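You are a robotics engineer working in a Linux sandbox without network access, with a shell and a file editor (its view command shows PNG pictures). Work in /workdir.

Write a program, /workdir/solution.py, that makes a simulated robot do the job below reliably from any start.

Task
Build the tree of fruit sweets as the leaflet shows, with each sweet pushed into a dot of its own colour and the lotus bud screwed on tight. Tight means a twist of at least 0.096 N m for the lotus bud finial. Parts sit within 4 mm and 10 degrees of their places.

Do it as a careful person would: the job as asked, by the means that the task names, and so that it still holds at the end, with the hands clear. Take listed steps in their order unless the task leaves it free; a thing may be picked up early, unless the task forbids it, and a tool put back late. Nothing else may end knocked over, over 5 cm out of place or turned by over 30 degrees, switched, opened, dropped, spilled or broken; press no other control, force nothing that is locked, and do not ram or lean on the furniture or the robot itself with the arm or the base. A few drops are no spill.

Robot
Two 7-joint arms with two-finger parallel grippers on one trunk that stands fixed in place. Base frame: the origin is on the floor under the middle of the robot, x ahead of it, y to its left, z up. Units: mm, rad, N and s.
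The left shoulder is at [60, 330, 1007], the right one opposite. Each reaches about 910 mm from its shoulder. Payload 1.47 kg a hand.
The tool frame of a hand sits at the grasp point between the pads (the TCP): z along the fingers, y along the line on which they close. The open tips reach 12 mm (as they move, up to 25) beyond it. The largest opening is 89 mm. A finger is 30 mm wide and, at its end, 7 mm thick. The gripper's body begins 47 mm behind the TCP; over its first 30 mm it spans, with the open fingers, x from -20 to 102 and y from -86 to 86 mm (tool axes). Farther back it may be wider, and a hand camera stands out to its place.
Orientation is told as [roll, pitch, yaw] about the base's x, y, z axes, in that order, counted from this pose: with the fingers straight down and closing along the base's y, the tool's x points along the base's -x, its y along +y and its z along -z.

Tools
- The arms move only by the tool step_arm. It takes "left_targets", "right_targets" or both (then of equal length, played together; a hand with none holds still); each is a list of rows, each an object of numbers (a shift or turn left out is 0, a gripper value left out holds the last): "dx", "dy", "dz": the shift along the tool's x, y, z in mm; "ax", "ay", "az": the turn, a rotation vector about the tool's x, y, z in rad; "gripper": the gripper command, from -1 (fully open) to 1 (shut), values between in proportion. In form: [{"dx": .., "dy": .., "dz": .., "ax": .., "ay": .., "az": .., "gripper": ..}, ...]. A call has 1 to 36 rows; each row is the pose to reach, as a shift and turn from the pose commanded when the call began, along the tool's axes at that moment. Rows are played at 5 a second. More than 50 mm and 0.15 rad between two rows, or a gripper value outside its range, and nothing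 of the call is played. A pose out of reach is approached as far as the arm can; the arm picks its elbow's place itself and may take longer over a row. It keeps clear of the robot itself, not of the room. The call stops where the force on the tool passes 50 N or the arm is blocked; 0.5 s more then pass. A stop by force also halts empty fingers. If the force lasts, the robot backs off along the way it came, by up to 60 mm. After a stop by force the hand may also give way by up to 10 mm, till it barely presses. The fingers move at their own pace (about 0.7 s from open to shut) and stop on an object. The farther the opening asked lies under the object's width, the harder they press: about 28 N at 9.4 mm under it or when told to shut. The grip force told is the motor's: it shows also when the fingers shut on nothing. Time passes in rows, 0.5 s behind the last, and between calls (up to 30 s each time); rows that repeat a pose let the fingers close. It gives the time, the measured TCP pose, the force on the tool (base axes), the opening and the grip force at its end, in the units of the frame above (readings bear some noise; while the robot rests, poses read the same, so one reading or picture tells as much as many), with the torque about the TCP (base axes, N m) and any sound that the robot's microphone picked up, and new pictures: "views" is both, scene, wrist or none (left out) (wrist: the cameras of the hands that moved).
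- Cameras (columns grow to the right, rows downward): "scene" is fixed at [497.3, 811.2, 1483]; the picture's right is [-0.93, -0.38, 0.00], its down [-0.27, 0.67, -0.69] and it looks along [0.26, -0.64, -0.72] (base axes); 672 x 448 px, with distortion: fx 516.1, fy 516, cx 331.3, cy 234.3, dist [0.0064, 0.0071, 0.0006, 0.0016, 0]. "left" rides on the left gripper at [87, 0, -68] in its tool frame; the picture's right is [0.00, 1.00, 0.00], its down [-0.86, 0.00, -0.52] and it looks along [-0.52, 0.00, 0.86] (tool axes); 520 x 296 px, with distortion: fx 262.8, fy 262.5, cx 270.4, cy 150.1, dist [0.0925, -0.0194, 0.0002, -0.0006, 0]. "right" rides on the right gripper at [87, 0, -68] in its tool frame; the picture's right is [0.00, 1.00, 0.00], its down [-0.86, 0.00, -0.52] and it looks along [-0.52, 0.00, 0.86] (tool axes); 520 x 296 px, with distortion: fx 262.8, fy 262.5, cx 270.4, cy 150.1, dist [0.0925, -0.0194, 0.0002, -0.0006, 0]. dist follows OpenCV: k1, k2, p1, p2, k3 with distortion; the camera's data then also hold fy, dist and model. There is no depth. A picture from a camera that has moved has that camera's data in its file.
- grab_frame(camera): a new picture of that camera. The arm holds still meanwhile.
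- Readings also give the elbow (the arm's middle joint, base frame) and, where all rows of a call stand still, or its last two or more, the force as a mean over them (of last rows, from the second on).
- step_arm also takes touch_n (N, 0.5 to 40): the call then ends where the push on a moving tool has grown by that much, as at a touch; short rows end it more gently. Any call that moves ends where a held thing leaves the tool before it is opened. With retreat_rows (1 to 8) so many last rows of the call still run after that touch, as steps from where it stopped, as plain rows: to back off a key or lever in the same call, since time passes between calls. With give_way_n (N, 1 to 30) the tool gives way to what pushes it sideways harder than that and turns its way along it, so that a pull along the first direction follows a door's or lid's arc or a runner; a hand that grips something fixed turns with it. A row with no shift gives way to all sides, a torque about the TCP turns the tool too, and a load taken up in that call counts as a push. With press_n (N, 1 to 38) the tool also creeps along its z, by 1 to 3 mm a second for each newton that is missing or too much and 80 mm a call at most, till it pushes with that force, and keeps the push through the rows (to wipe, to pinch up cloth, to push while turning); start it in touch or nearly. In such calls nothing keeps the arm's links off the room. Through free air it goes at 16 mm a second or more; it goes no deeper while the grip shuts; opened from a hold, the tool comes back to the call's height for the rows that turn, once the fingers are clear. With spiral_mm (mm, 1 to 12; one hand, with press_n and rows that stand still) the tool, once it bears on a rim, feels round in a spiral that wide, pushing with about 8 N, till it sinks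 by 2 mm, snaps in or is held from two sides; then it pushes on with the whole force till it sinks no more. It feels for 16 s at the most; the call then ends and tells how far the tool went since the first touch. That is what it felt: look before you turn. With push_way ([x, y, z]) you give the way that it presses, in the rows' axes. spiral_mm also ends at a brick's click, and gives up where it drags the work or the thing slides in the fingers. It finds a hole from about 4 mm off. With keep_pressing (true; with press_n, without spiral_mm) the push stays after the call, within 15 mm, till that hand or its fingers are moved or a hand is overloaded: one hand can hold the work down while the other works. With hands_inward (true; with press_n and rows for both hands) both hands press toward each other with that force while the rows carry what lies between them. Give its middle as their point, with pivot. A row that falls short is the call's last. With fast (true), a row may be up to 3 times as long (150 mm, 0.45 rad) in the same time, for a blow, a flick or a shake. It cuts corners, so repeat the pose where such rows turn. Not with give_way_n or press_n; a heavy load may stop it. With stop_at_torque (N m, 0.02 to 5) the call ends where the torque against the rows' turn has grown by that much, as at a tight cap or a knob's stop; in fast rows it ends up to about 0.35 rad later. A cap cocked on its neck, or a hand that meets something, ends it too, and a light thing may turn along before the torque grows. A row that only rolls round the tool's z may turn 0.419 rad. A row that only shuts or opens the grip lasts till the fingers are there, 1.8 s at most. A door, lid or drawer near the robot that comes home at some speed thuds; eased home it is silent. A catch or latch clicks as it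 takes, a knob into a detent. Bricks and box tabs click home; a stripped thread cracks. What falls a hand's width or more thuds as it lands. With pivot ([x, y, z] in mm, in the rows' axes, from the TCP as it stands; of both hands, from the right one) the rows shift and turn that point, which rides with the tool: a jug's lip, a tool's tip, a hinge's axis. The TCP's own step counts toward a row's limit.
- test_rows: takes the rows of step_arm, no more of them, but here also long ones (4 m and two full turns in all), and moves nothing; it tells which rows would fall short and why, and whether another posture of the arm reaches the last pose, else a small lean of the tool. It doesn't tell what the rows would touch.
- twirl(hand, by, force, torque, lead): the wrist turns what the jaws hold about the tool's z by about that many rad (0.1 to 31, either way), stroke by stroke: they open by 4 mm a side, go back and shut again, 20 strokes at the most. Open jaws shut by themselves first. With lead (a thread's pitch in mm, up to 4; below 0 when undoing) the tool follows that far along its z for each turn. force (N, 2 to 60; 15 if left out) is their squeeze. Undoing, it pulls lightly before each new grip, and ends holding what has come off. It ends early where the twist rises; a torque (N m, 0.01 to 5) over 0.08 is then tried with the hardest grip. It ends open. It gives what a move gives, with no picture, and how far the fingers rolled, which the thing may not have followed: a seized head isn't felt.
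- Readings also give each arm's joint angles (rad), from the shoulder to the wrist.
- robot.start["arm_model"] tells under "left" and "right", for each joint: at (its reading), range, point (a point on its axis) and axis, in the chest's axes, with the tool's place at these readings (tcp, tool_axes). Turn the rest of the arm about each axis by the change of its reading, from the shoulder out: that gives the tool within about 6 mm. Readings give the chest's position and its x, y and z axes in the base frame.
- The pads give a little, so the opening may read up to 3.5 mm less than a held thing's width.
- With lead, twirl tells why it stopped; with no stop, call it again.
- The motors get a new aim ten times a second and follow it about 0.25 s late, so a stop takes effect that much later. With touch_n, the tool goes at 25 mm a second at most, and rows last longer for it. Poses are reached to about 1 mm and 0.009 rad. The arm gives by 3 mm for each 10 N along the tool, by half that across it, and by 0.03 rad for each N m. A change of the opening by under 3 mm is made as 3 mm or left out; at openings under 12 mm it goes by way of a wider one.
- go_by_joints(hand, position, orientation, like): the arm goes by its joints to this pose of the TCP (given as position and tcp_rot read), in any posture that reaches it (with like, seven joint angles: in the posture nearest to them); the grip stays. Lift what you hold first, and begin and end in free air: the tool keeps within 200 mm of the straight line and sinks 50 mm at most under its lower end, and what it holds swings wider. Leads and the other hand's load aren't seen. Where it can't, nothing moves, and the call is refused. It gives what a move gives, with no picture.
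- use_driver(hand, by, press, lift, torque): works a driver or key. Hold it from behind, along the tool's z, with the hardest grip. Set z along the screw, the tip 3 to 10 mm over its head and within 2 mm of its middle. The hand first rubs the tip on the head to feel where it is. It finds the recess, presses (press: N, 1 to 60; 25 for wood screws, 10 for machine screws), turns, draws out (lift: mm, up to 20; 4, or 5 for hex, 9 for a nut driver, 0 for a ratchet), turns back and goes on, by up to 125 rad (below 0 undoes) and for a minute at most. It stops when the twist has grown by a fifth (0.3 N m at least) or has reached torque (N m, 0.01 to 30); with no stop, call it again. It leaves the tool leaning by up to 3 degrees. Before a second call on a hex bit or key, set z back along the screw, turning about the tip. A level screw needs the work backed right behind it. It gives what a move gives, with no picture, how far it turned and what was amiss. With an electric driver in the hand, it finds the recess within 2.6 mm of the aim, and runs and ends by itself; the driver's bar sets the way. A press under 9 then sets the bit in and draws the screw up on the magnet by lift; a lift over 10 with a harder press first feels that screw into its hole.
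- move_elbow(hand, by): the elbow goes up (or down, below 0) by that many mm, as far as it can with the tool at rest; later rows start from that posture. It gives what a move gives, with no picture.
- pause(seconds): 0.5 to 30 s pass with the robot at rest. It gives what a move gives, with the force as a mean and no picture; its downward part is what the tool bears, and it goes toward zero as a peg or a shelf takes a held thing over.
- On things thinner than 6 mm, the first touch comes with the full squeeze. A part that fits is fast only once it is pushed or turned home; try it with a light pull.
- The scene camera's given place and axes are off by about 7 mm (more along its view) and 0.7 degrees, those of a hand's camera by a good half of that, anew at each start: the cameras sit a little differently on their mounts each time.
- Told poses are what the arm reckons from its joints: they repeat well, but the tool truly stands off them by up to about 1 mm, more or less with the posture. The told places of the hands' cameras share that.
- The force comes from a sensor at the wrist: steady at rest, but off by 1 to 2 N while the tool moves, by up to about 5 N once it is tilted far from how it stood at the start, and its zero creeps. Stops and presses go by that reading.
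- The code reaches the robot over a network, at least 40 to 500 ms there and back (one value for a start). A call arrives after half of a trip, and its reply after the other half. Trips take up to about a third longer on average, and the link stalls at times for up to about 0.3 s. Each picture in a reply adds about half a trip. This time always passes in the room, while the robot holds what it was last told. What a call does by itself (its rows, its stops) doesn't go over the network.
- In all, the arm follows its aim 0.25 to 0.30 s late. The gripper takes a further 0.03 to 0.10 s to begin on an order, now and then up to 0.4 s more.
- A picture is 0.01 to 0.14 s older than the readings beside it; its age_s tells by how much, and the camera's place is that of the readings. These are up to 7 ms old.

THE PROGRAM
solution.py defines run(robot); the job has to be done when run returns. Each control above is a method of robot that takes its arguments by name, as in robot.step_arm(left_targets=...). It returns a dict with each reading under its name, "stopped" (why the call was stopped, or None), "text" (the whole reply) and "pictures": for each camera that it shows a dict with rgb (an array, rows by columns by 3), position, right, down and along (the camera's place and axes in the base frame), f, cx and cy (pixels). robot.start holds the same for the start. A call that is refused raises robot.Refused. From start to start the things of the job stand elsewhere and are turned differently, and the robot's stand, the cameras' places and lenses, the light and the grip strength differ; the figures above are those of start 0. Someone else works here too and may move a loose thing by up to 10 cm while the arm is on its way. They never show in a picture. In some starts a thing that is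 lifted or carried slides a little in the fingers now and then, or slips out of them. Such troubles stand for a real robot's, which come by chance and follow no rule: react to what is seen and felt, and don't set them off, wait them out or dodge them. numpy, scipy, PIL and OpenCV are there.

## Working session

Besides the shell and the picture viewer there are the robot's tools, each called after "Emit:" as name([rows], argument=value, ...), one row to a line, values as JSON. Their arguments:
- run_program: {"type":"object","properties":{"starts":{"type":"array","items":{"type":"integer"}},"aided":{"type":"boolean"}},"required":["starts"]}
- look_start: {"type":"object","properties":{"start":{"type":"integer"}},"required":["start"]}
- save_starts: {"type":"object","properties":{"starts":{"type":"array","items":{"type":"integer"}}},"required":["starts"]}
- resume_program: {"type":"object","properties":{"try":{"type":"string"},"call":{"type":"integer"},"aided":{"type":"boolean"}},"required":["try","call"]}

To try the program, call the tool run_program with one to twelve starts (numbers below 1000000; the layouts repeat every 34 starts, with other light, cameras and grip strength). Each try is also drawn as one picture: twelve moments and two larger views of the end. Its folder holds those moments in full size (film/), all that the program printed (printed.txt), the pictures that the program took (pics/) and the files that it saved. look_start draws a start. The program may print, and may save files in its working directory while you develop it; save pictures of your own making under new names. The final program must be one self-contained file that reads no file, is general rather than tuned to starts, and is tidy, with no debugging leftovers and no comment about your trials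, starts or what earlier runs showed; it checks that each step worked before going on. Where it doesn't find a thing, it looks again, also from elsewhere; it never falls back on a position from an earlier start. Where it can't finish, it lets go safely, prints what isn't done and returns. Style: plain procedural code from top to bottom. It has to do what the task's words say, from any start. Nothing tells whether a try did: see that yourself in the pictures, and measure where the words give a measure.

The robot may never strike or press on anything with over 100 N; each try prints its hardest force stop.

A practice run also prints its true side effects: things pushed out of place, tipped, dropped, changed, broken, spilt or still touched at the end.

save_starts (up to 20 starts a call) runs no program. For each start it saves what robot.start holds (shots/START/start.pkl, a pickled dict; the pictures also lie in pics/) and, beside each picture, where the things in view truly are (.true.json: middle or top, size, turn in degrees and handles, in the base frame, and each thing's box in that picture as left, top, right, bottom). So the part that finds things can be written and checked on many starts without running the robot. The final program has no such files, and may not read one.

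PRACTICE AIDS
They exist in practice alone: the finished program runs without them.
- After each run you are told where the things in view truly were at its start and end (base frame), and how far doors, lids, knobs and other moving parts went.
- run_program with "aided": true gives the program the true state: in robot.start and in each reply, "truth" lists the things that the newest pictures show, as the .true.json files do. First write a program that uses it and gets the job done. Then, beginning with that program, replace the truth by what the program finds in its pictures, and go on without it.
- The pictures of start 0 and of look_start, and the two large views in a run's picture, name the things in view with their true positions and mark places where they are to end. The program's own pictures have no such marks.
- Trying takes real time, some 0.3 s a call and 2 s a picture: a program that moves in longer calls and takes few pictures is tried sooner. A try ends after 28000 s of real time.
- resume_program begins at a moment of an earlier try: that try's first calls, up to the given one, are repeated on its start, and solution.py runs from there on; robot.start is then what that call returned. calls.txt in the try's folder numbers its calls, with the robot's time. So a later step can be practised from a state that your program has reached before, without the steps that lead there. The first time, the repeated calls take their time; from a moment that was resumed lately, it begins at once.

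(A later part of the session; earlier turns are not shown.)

View /workdir/v/leaf0.png

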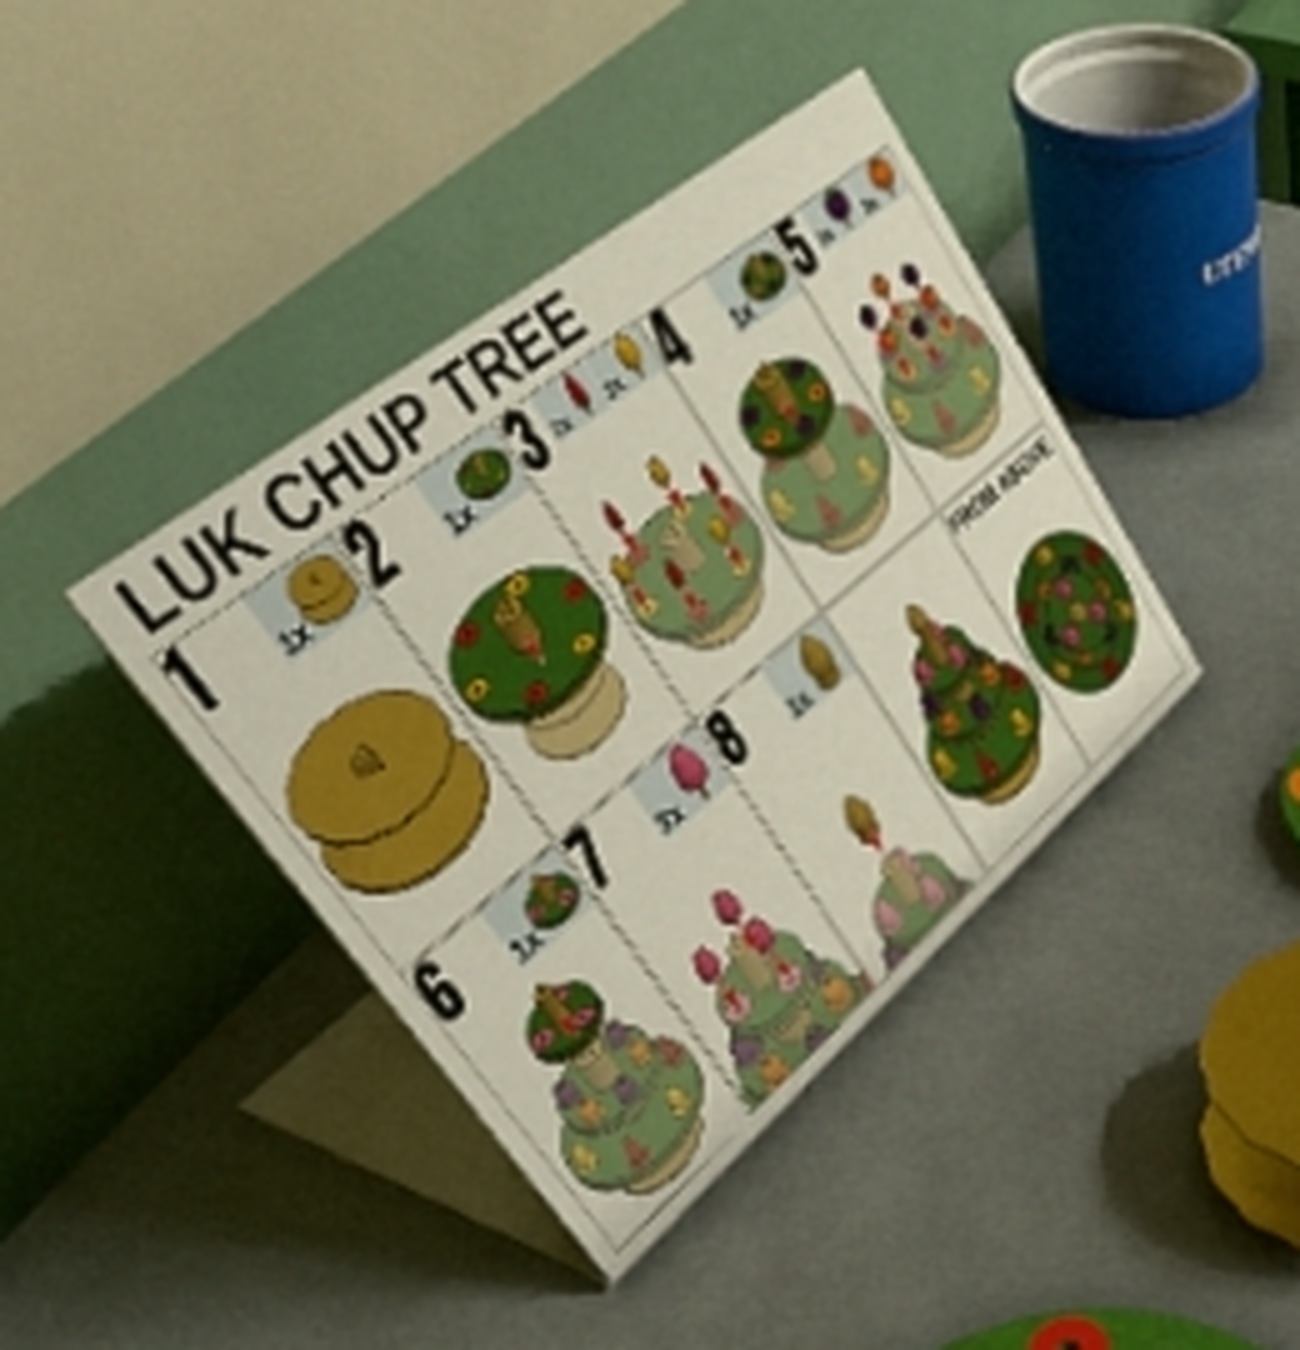

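View /workdir/v/parts0.png

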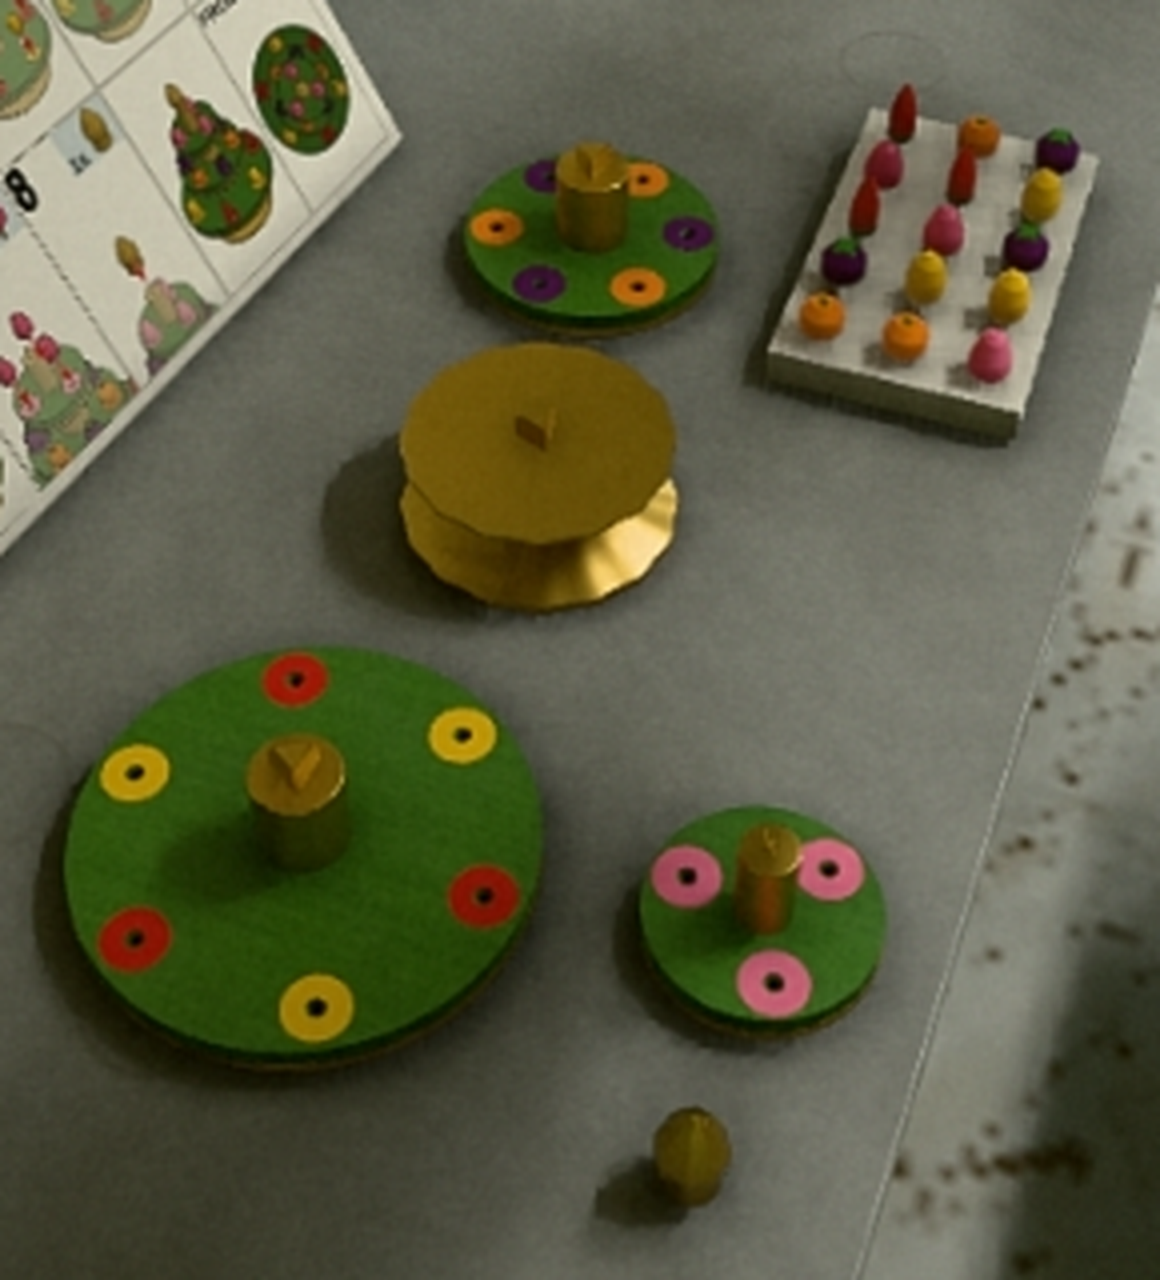

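View /workdir/v/all0.png

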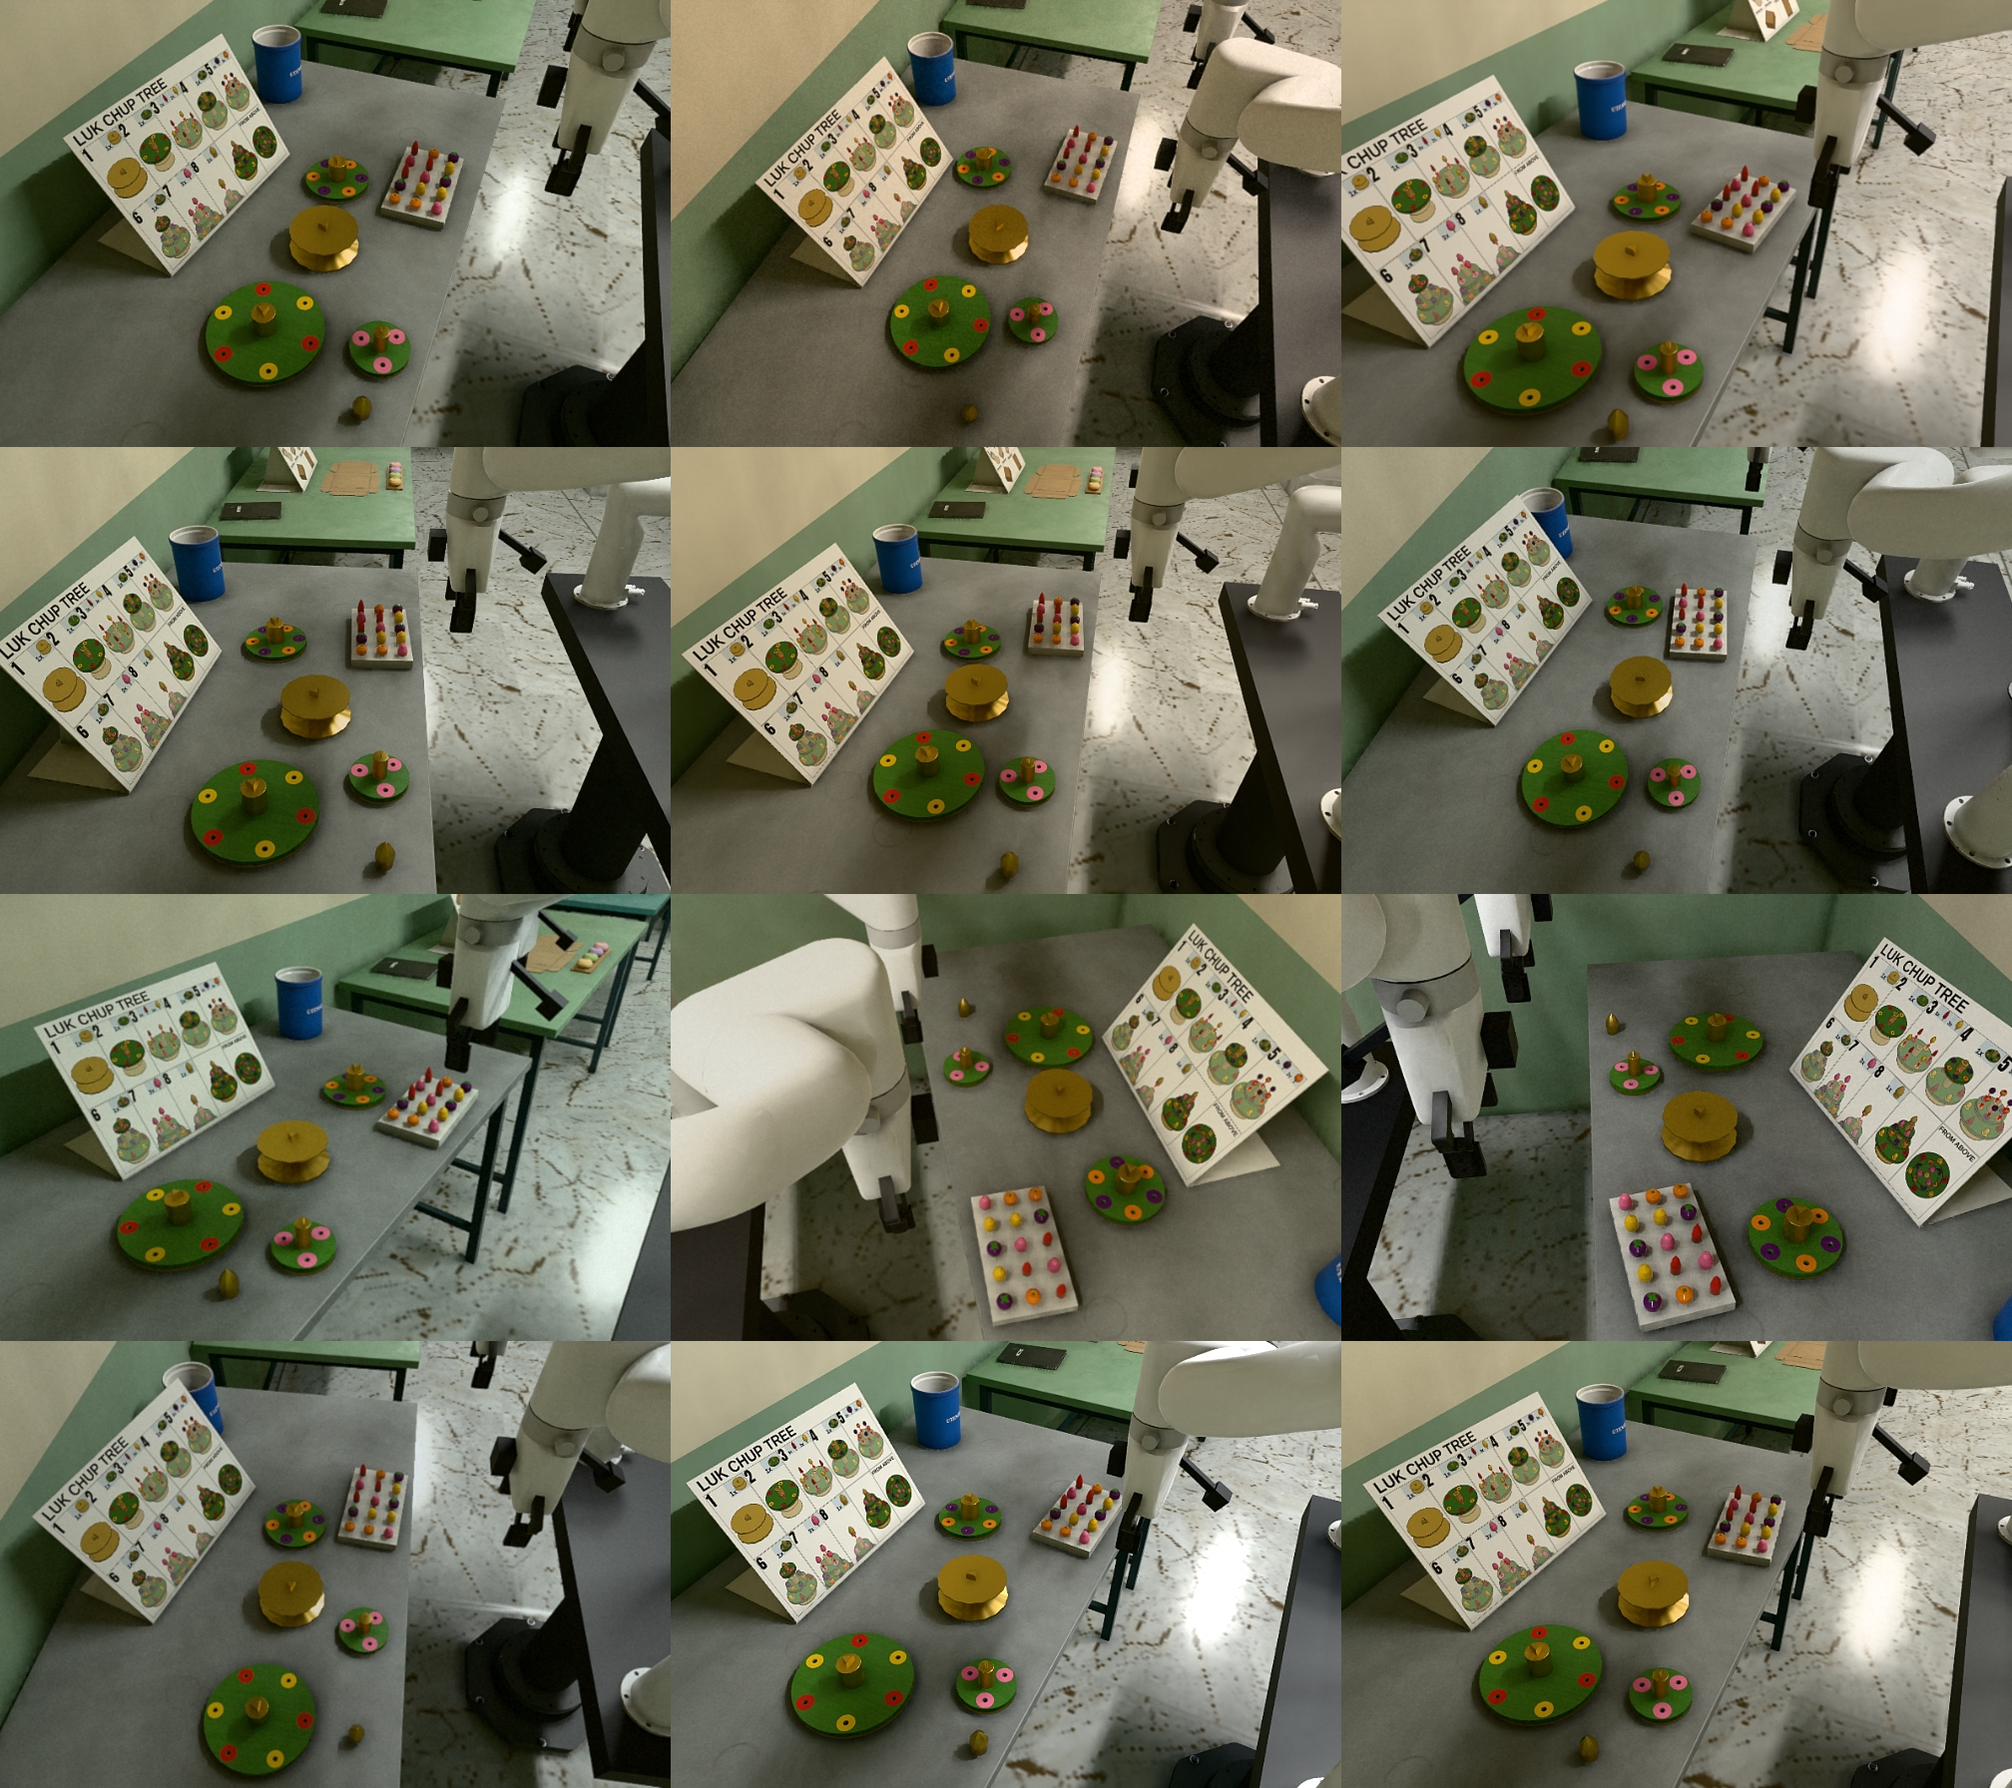

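View /workdir/v/all1.png

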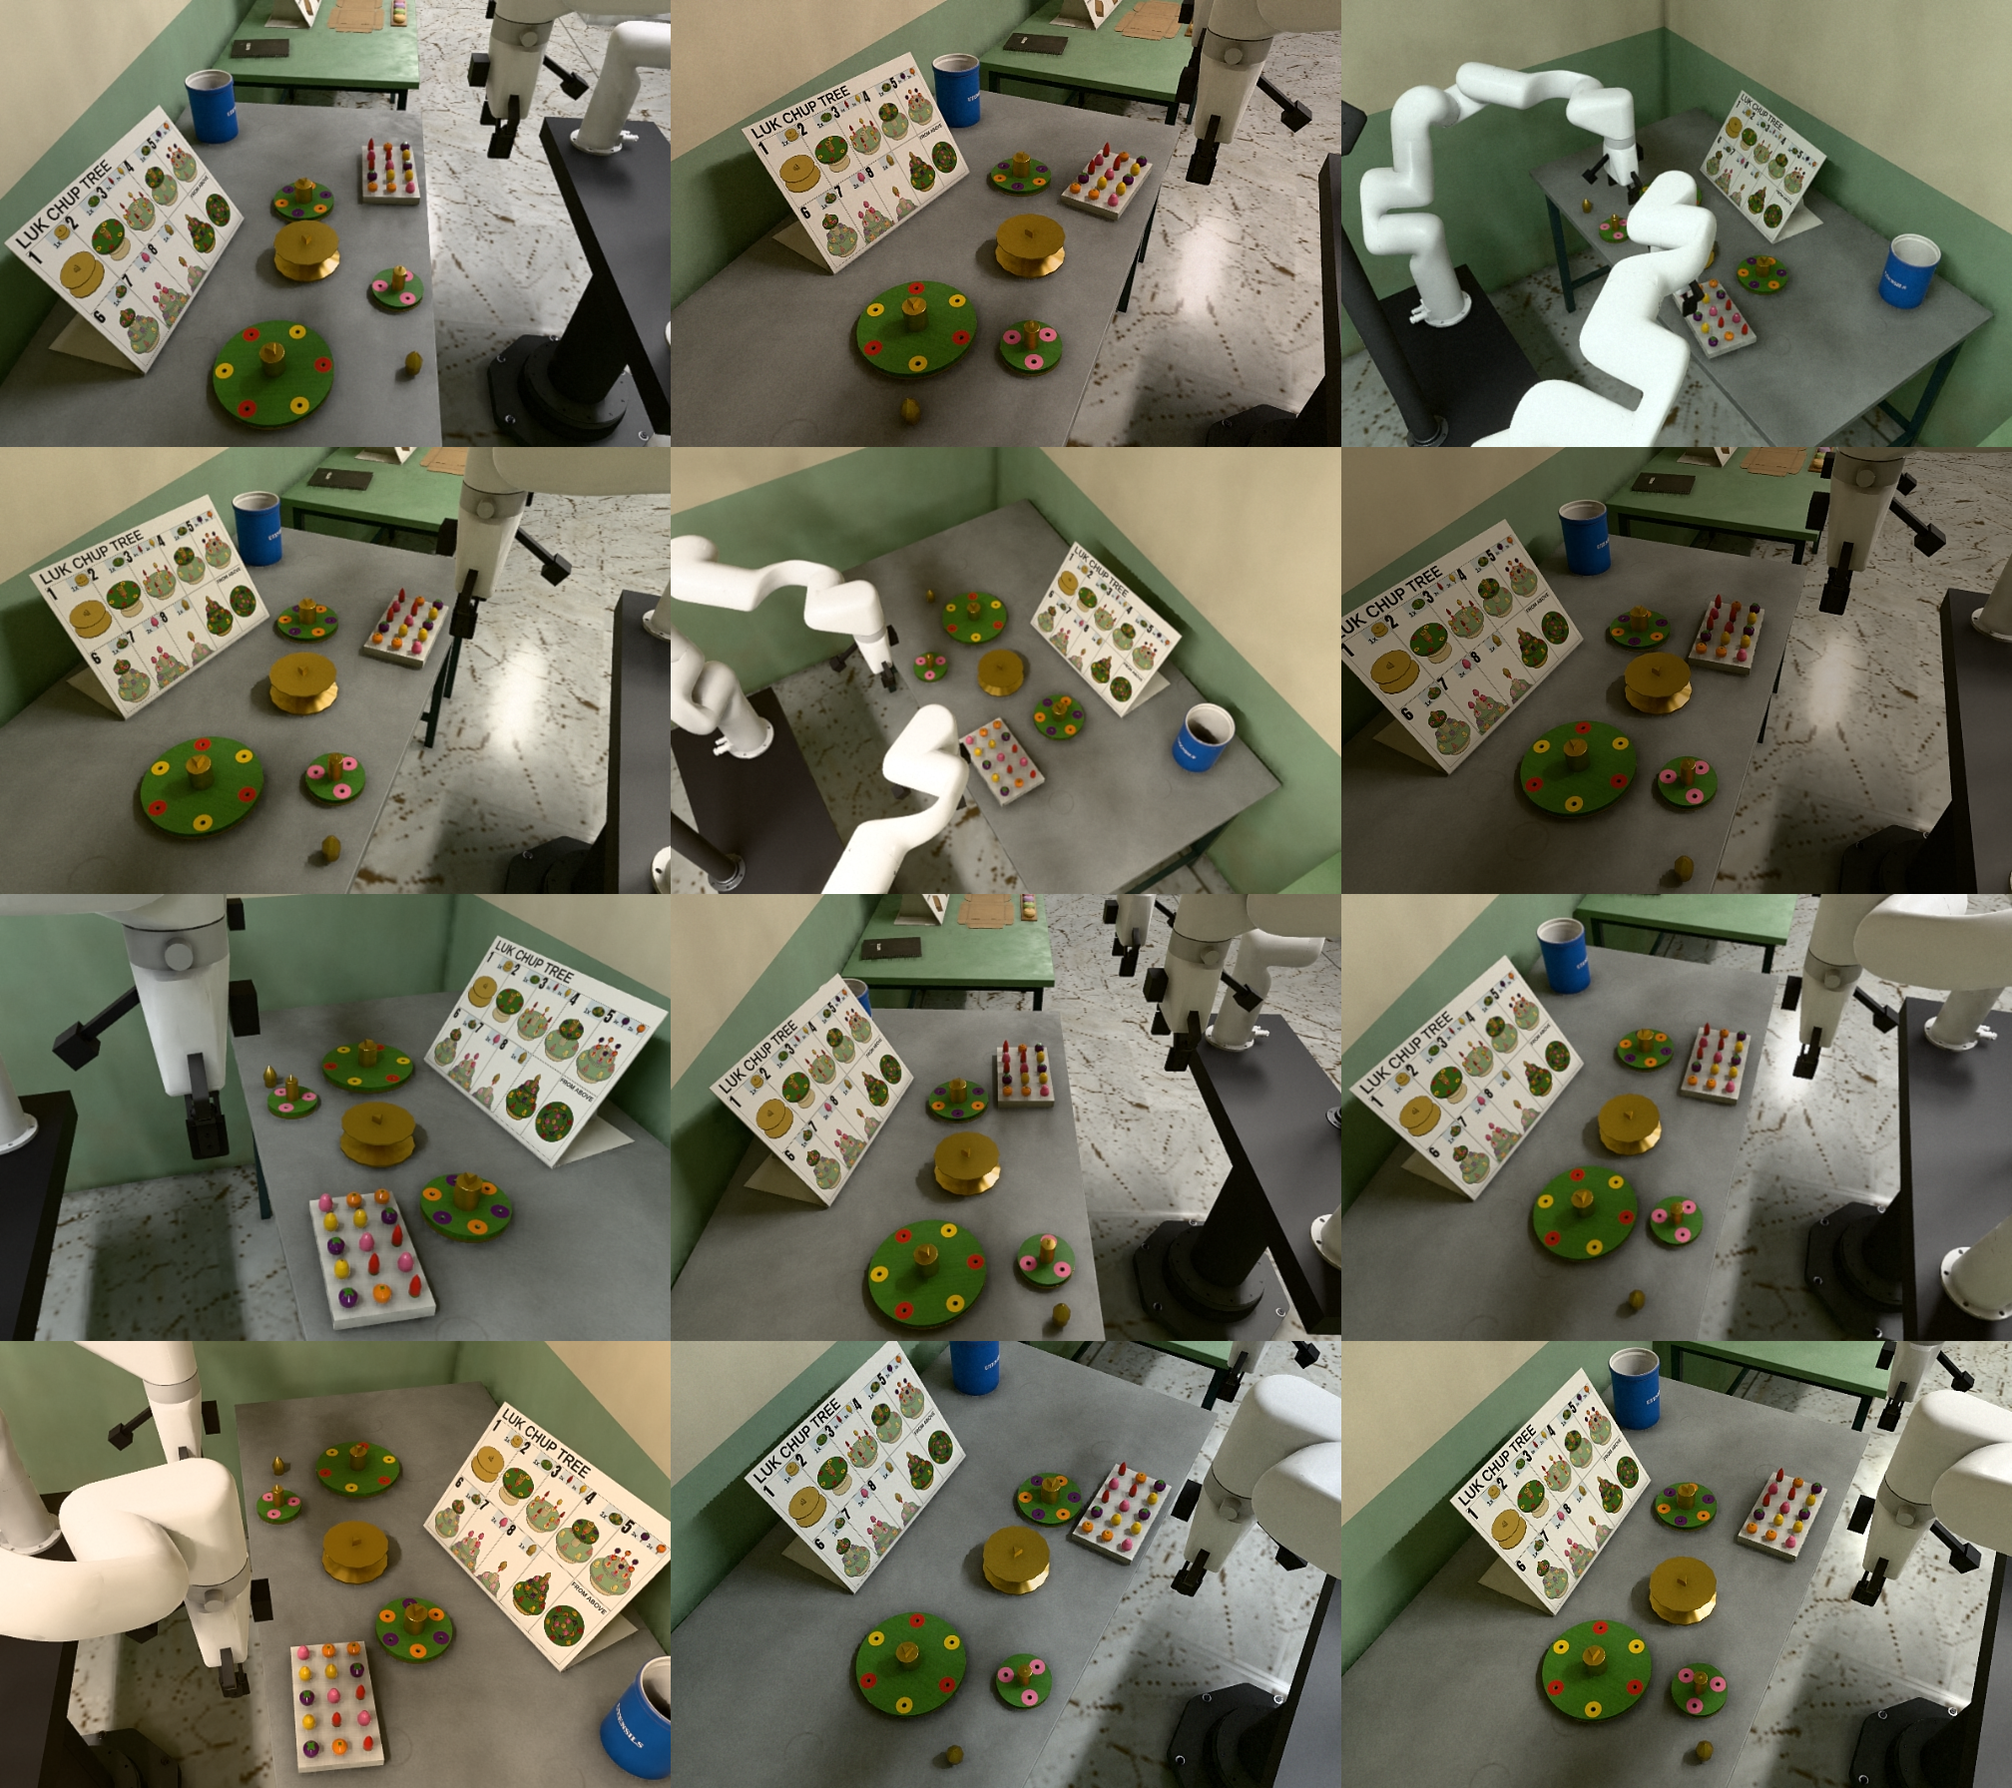

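View /workdir/v/all2.png

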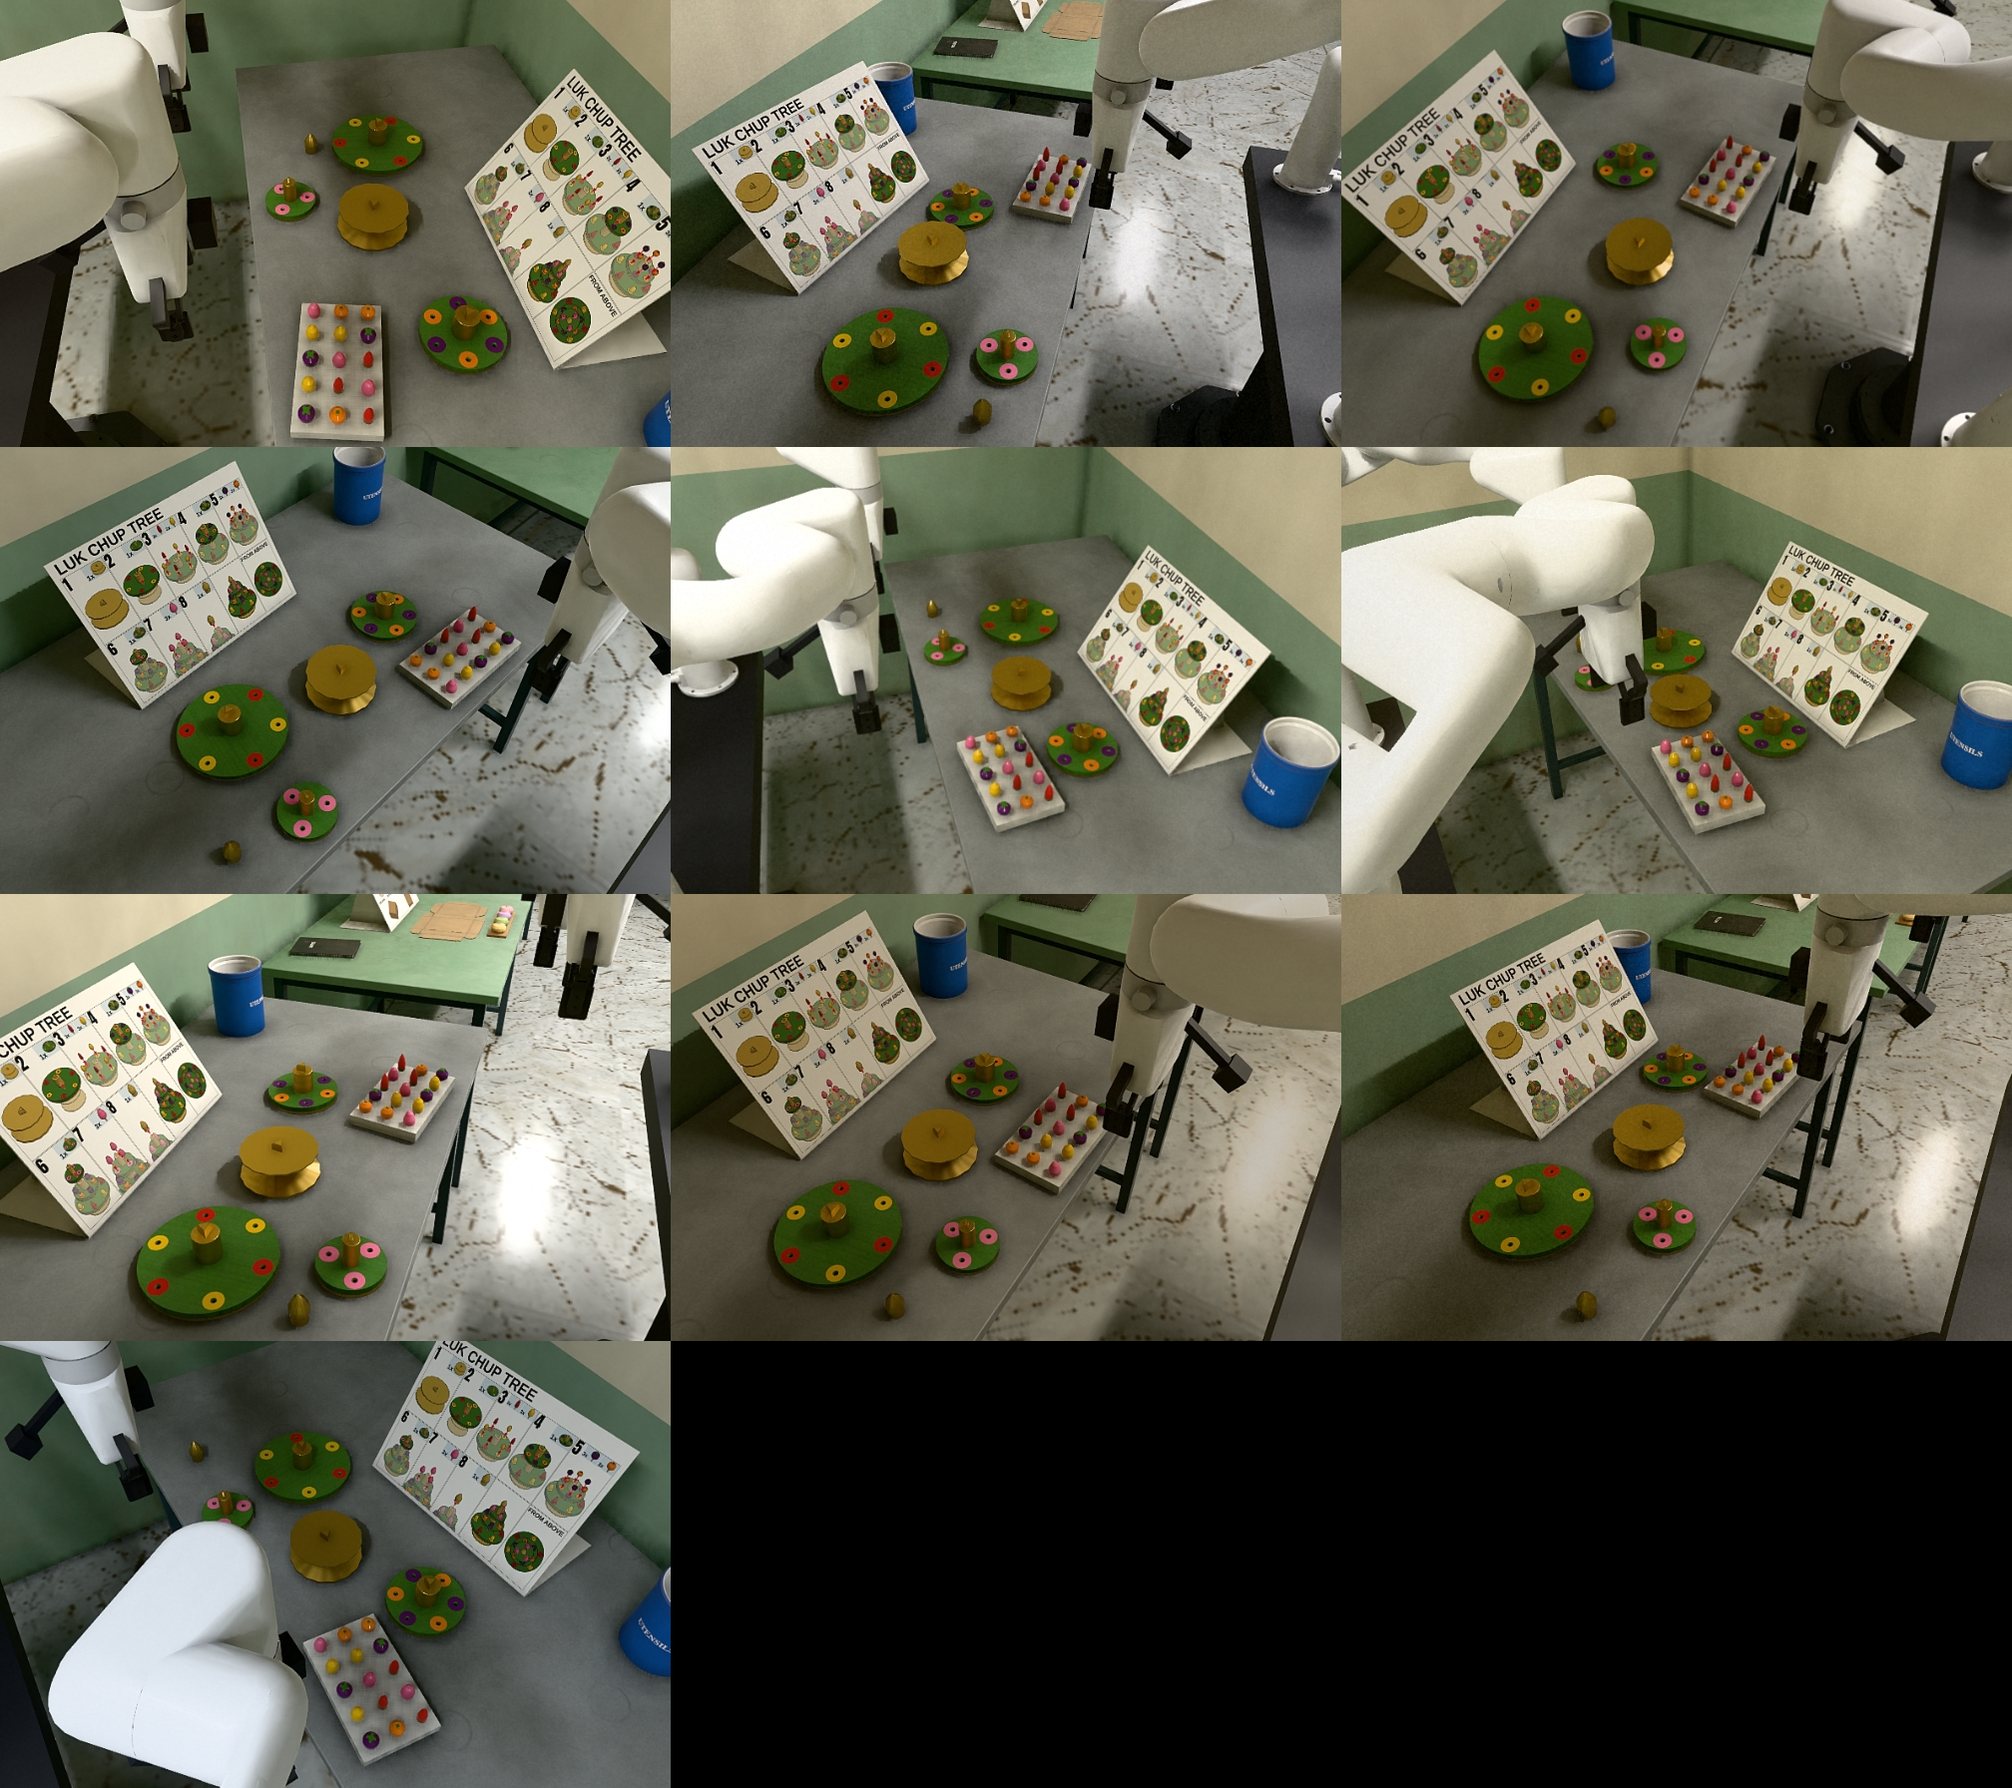

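```bash
cd /workdir; python3 -c "
import json,pickle,numpy as np
for s in range(34):
    T={}
    sw=[]
    for c in ['scene','left','right']:
        for t in json.load(open(f'shots/{s}/pics/000_{c}.true.json'))['things']:
            if 'sweet' in t['name']:
                if c=='scene': sw.append(t)
            else: T[t['name']]=t
    d=pickle.load(open(f'shots/{s}/start.pkl','rb'))
    o=f'{s:2d} '
    for n in sorted(T): o+=f\"{n[:6]} {T[n]['centre'][0]:.0f},{T[n]['centre'][1]:.0f},{T[n]['foot_top_z'][0]:.0f} y{T[n]['yaw']:.0f} | \"
    c=np.mean([t['centre'] for t in sw],0)
    print(o,len(sw),c.round(),sw[0]['yaw'],d['pictures']['scene']['position'],round(d['pictures']['left']['f']),round(d['pictures']['right']['f']),d['pictures']['left']['rgb'].shape)
print(set((t['name'],tuple(t['size'])) for s in range(34) for c in ['scene','left','right'] for t in json.load(open(f'shots/{s}/pics/000_{c}.true.json'))['things']))
"
```

```text
 0 gold p 762,177,720 y-78 | large  779,398,720 y-90 | medium 808,-13,720 y-101 | small  589,361,720 y-95 |  12 [624. -65. 750.] -88.0 [ 497.3  811.2 1483. ] 263 263 (296, 520, 3)
 1 gold p 747,145,720 y-119 | large  795,374,720 y-83 | medium 852,-58,720 y-89 | small  617,318,720 y-90 |  12 [ 614. -144.  750.] -94.0 [ 555.5  737.5 1590.9] 263 263 (296, 520, 3)
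 2 gold p 743,161,720 y-69 | large  783,395,720 y-87 | medium 827,-52,720 y-88 | small  587,334,720 y-84 |  12 [ 630. -109.  750.] -94.0 [ 329.7  838.1 1388.7] 263 263 (296, 520, 3)
 3 gold p 723,166,720 y-88 | large  788,405,720 y-98 | medium 844,-70,720 y-108 | small  596,320,720 y-101 |  12 [ 608. -115.  750.] -86.0 [ 620.2  917.2 1393.2] 263 263 (296, 520, 3)
 4 gold p 742,151,720 y-93 | large  778,362,720 y-94 | medium 804,-48,720 y-97 | small  600,346,720 y-88 |  12 [ 608. -155.  750.] -85.0 [ 536.1  876.  1412.1] 263 263 (296, 520, 3)
 5 gold p 714,140,720 y-54 | large  790,363,720 y-91 | medium 794,-120,720 y-84 | small  601,341,720 y-103 |  12 [623. -95. 750.] -83.0 [ 527.4  732.3 1538. ] 263 263 (296, 520, 3)
 6 gold p 745,166,720 y-91 | large  794,403,720 y-101 | medium 785,-111,720 y-99 | small  593,335,720 y-75 |  12 [ 608. -130.  750.] -87.0 [ 200.6  815.2 1380.2] 263 263 (296, 520, 3)
 7 gold p 753,176,720 y-87 | large  795,387,720 y-93 | medium 812,-41,720 y-96 | small  593,328,720 y-106 |  12 [ 598. -120.  750.] -93.0 [ 474.9 -483.2 1533.2] 263 263 (296, 520, 3)
 8 gold p 703,128,720 y-61 | large  783,409,720 y-89 | medium 813,-111,720 y-88 | small  600,304,720 y-76 |  12 [ 619. -122.  750.] -82.0 [ 566.  -615.8 1460.1] 263 263 (296, 520, 3)
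 9 gold p 753,191,720 y-109 | large  768,446,720 y-89 | medium 779,-7,720 y-104 | small  597,248,720 y-96 |  12 [601. -83. 750.] -95.0 [ 608.8  710.9 1622. ] 263 263 (296, 520, 3)
10 gold p 714,170,720 y-55 | large  791,440,720 y-90 | medium 835,-34,720 y-67 | small  591,344,720 y-96 |  12 [ 614. -150.  750.] -92.0 [ 334.8  799.3 1498.9] 263 263 (296, 520, 3)
11 gold p 702,170,720 y-110 | large  795,401,720 y-82 | medium 824,-100,720 y-91 | small  593,360,720 y-90 |  12 [ 613. -126.  750.] -82.0 [ 354.4  827.8 1457.3] 263 263 (296, 520, 3)
12 gold p 767,168,720 y-111 | large  784,444,720 y-80 | medium 799,-15,720 y-97 | small  579,239,720 y-87 |  12 [ 603. -147.  750.] -86.0 [ 643.7  913.1 1465.9] 263 263 (296, 520, 3)
13 gold p 698,142,720 y-81 | large  804,391,720 y-88 | medium 815,-97,720 y-76 | small  612,355,720 y-91 |  12 [ 618. -148.  750.] -97.0 [ 435.7  857.9 1416.6] 263 263 (296, 520, 3)
14 gold p 709,133,720 y-109 | large  812,383,720 y-89 | medium 824,-47,720 y-96 | small  589,351,720 y-77 |  12 [615. -95. 750.] -102.0 [ -73.8 -902.  1969.6] 263 263 (296, 520, 3)
15 gold p 742,156,720 y-96 | large  800,433,720 y-87 | medium 830,-57,720 y-100 | small  599,338,720 y-79 |  12 [ 607. -118.  750.] -90.0 [ 386.9  851.3 1443.7] 263 263 (296, 520, 3)
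16 gold p 758,167,720 y-64 | large  797,398,720 y-85 | medium 830,-35,720 y-86 | small  595,300,720 y-89 |  12 [621. -75. 750.] -88.0 [ 261.6 -710.1 2255.6] 263 263 (296, 520, 3)
17 gold p 727,105,720 y-84 | large  789,331,720 y-98 | medium 838,-67,720 y-82 | small  599,302,720 y-82 |  12 [ 636. -112.  750.] -86.0 [ 451.4  789.5 1439.1] 263 263 (296, 520, 3)
18 gold p 721,158,720 y-57 | large  786,426,720 y-96 | medium 802,-37,720 y-96 | small  597,326,720 y-92 |  12 [622. -98. 750.] -95.0 [ 436.8 -613.6 1352.2] 263 263 (296, 520, 3)
19 gold p 749,153,720 y-97 | large  802,387,720 y-81 | medium 783,-63,720 y-88 | small  597,364,720 y-70 |  12 [ 626. -164.  750.] -88.0 [ 681.7  836.  1491.4] 263 263 (296, 520, 3)
20 gold p 752,160,720 y-84 | large  772,374,720 y-87 | medium 792,-90,720 y-120 | small  596,347,720 y-86 |  12 [608. -87. 750.] -88.0 [ 503.1  755.5 1562.6] 263 263 (296, 520, 3)
21 gold p 723,158,720 y-106 | large  788,447,720 y-82 | medium 794,-38,720 y-98 | small  586,343,720 y-85 |  12 [ 621. -166.  750.] -94.0 [ 549.2 -596.7 1556.8] 263 263 (296, 520, 3)
22 gold p 727,131,720 y-111 | large  791,411,720 y-93 | medium 745,-52,720 y-90 | small  595,339,720 y-75 |  12 [592. -99. 750.] -90.0 [ 453.1  646.8 1667.9] 263 263 (296, 520, 3)
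23 gold p 732,166,720 y-70 | large  805,382,720 y-94 | medium 830,-60,720 y-78 | small  618,339,720 y-111 |  12 [ 620. -130.  750.] -91.0 [ 489.7  707.4 1613.4] 263 263 (296, 520, 3)
24 gold p 742,180,720 y-80 | large  805,415,720 y-96 | medium 831,-87,720 y-100 | small  593,267,720 y-94 |  12 [ 621. -119.  750.] -102.0 [ 530.6 -539.1 1524.8] 263 263 (296, 520, 3)
25 gold p 787,161,720 y-102 | large  774,400,720 y-93 | medium 789,-12,720 y-96 | small  587,341,720 y-101 |  12 [ 610. -148.  750.] -92.0 [ 461.1  844.9 1435.2] 263 263 (296, 520, 3)
26 gold p 713,189,720 y-99 | large  798,441,720 y-83 | medium 850,-35,720 y-70 | small  598,352,720 y-102 |  12 [614. -81. 750.] -96.0 [ 405.6  745.9 1601.6] 263 263 (296, 520, 3)
27 gold p 724,128,720 y-80 | large  792,339,720 y-101 | medium 788,-71,720 y-80 | small  580,355,720 y-87 |  12 [602. -93. 750.] -92.0 [ 261.8  617.5 1590.1] 263 263 (296, 520, 3)
28 gold p 731,120,720 y-114 | large  806,382,720 y-84 | medium 794,-91,720 y-92 | small  596,308,720 y-102 |  12 [ 630. -127.  750.] -84.0 [ 397.3 -902.9 1631.3] 263 263 (296, 520, 3)
29 gold p 698,128,720 y-77 | large  779,355,720 y-98 | medium 817,-41,720 y-90 | small  587,332,720 y-92 |  12 [623. -99. 750.] -98.0 [ 167.5 -828.6 1517.5] 263 263 (296, 520, 3)
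30 gold p 767,173,720 y-68 | large  782,388,720 y-87 | medium 824,-68,720 y-62 | small  588,333,720 y-94 |  12 [ 621. -104.  750.] -98.0 [ 410.7  866.9 1369.4] 263 263 (296, 520, 3)
31 gold p 761,152,720 y-85 | large  795,380,720 y-80 | medium 801,-58,720 y-82 | small  605,290,720 y-101 |  12 [596.   6. 750.] -92.0 [ 278.   713.3 1523.3] 263 263 (296, 520, 3)
32 gold p 713,169,720 y-72 | large  791,403,720 y-102 | medium 795,-63,720 y-86 | small  584,323,720 y-94 |  12 [ 625. -129.  750.] -95.0 [ 257.4  829.5 1442.5] 263 263 (296, 520, 3)
33 gold p 712,144,720 y-75 | large  787,363,720 y-81 | medium 805,-41,720 y-103 | small  595,326,720 y-97 |  12 [ 629. -127.  750.] -96.0 [ 370.6 -406.9 1583.4] 263 263 (296, 520, 3)
{('mangosteen sweet', (25.0, 25.0, 39.0)), ('mango sweet', (22.0, 22.0, 47.0)), ('large leaf tier', (200.0, 200.0, 73.0)), ('small leaf tier', (100.0, 100.0, 72.0)), ('chilli sweet', (16.0, 16.0, 53.0)), ('medium leaf tier', (140.0, 140.0, 73.0)), ('gold pedestal', (134.0, 134.0, 65.0)), ('orange sweet', (24.0, 24.0, 37.0))}
```

Emit:
look_start(start=8)

```text
time: 0.0
left_position: [442.1, 137.4, 1052.2]
left_tcp_rot: [0.0, 0.0, 0.0]
left_force: [0.0, 0.0, 0.0]
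left_ft_torque: [0.0, 0.0, 0.0]
left_gripper_width: 88.8
left_grasp_force: 0.0
left_joint angles: [0.834, -0.187, -0.335, 1.984, -0.063, 1.333, -2.621]
left_elbow: [69.0, 345.9, 1303.9]
right_position: [423.3, -188.3, 1066.9]
right_tcp_rot: [0.0, 0.0, -0.002]
right_force: [0.0, 0.0, 0.0]
right_ft_torque: [0.0, 0.0, 0.0]
right_gripper_width: 88.8
right_grasp_force: 0.0
right_joint angles: [1.433, -0.503, -0.831, 2.047, -0.367, 1.456, -2.428]
right_elbow: [83.1, -444.0, 1281.1]
chest position: [0.0, -0.1, 1007.1]
chest axes: [[1.0, -0.0004, 0.0], [0.0004, 1.0, 0.0], [0.0, 0.0, 1.0]]
pictures: runs/003_start8/pics/000_scene.png, runs/003_start8/pics/000_right.png, runs/003_start8/pics/000_left.png
```

View /workdir/runs/003_start8/pics/000_scene.png

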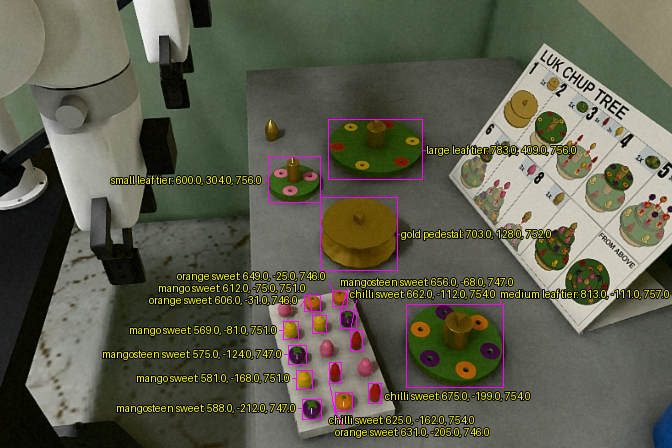

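```bash
cd /workdir; python3 -c "
from PIL import Image
W=Image.new('RGB',(520*4,296*6))
for i in range(12):
    for j,c in enumerate(['right','left']):
      W.paste(Image.open(f'shots/{i}/pics/000_{c}.png'),(((i%2)*2+j)*520,(i//2)*296))
W.save('v/hand.png')
"
```

```text
(no output)
```

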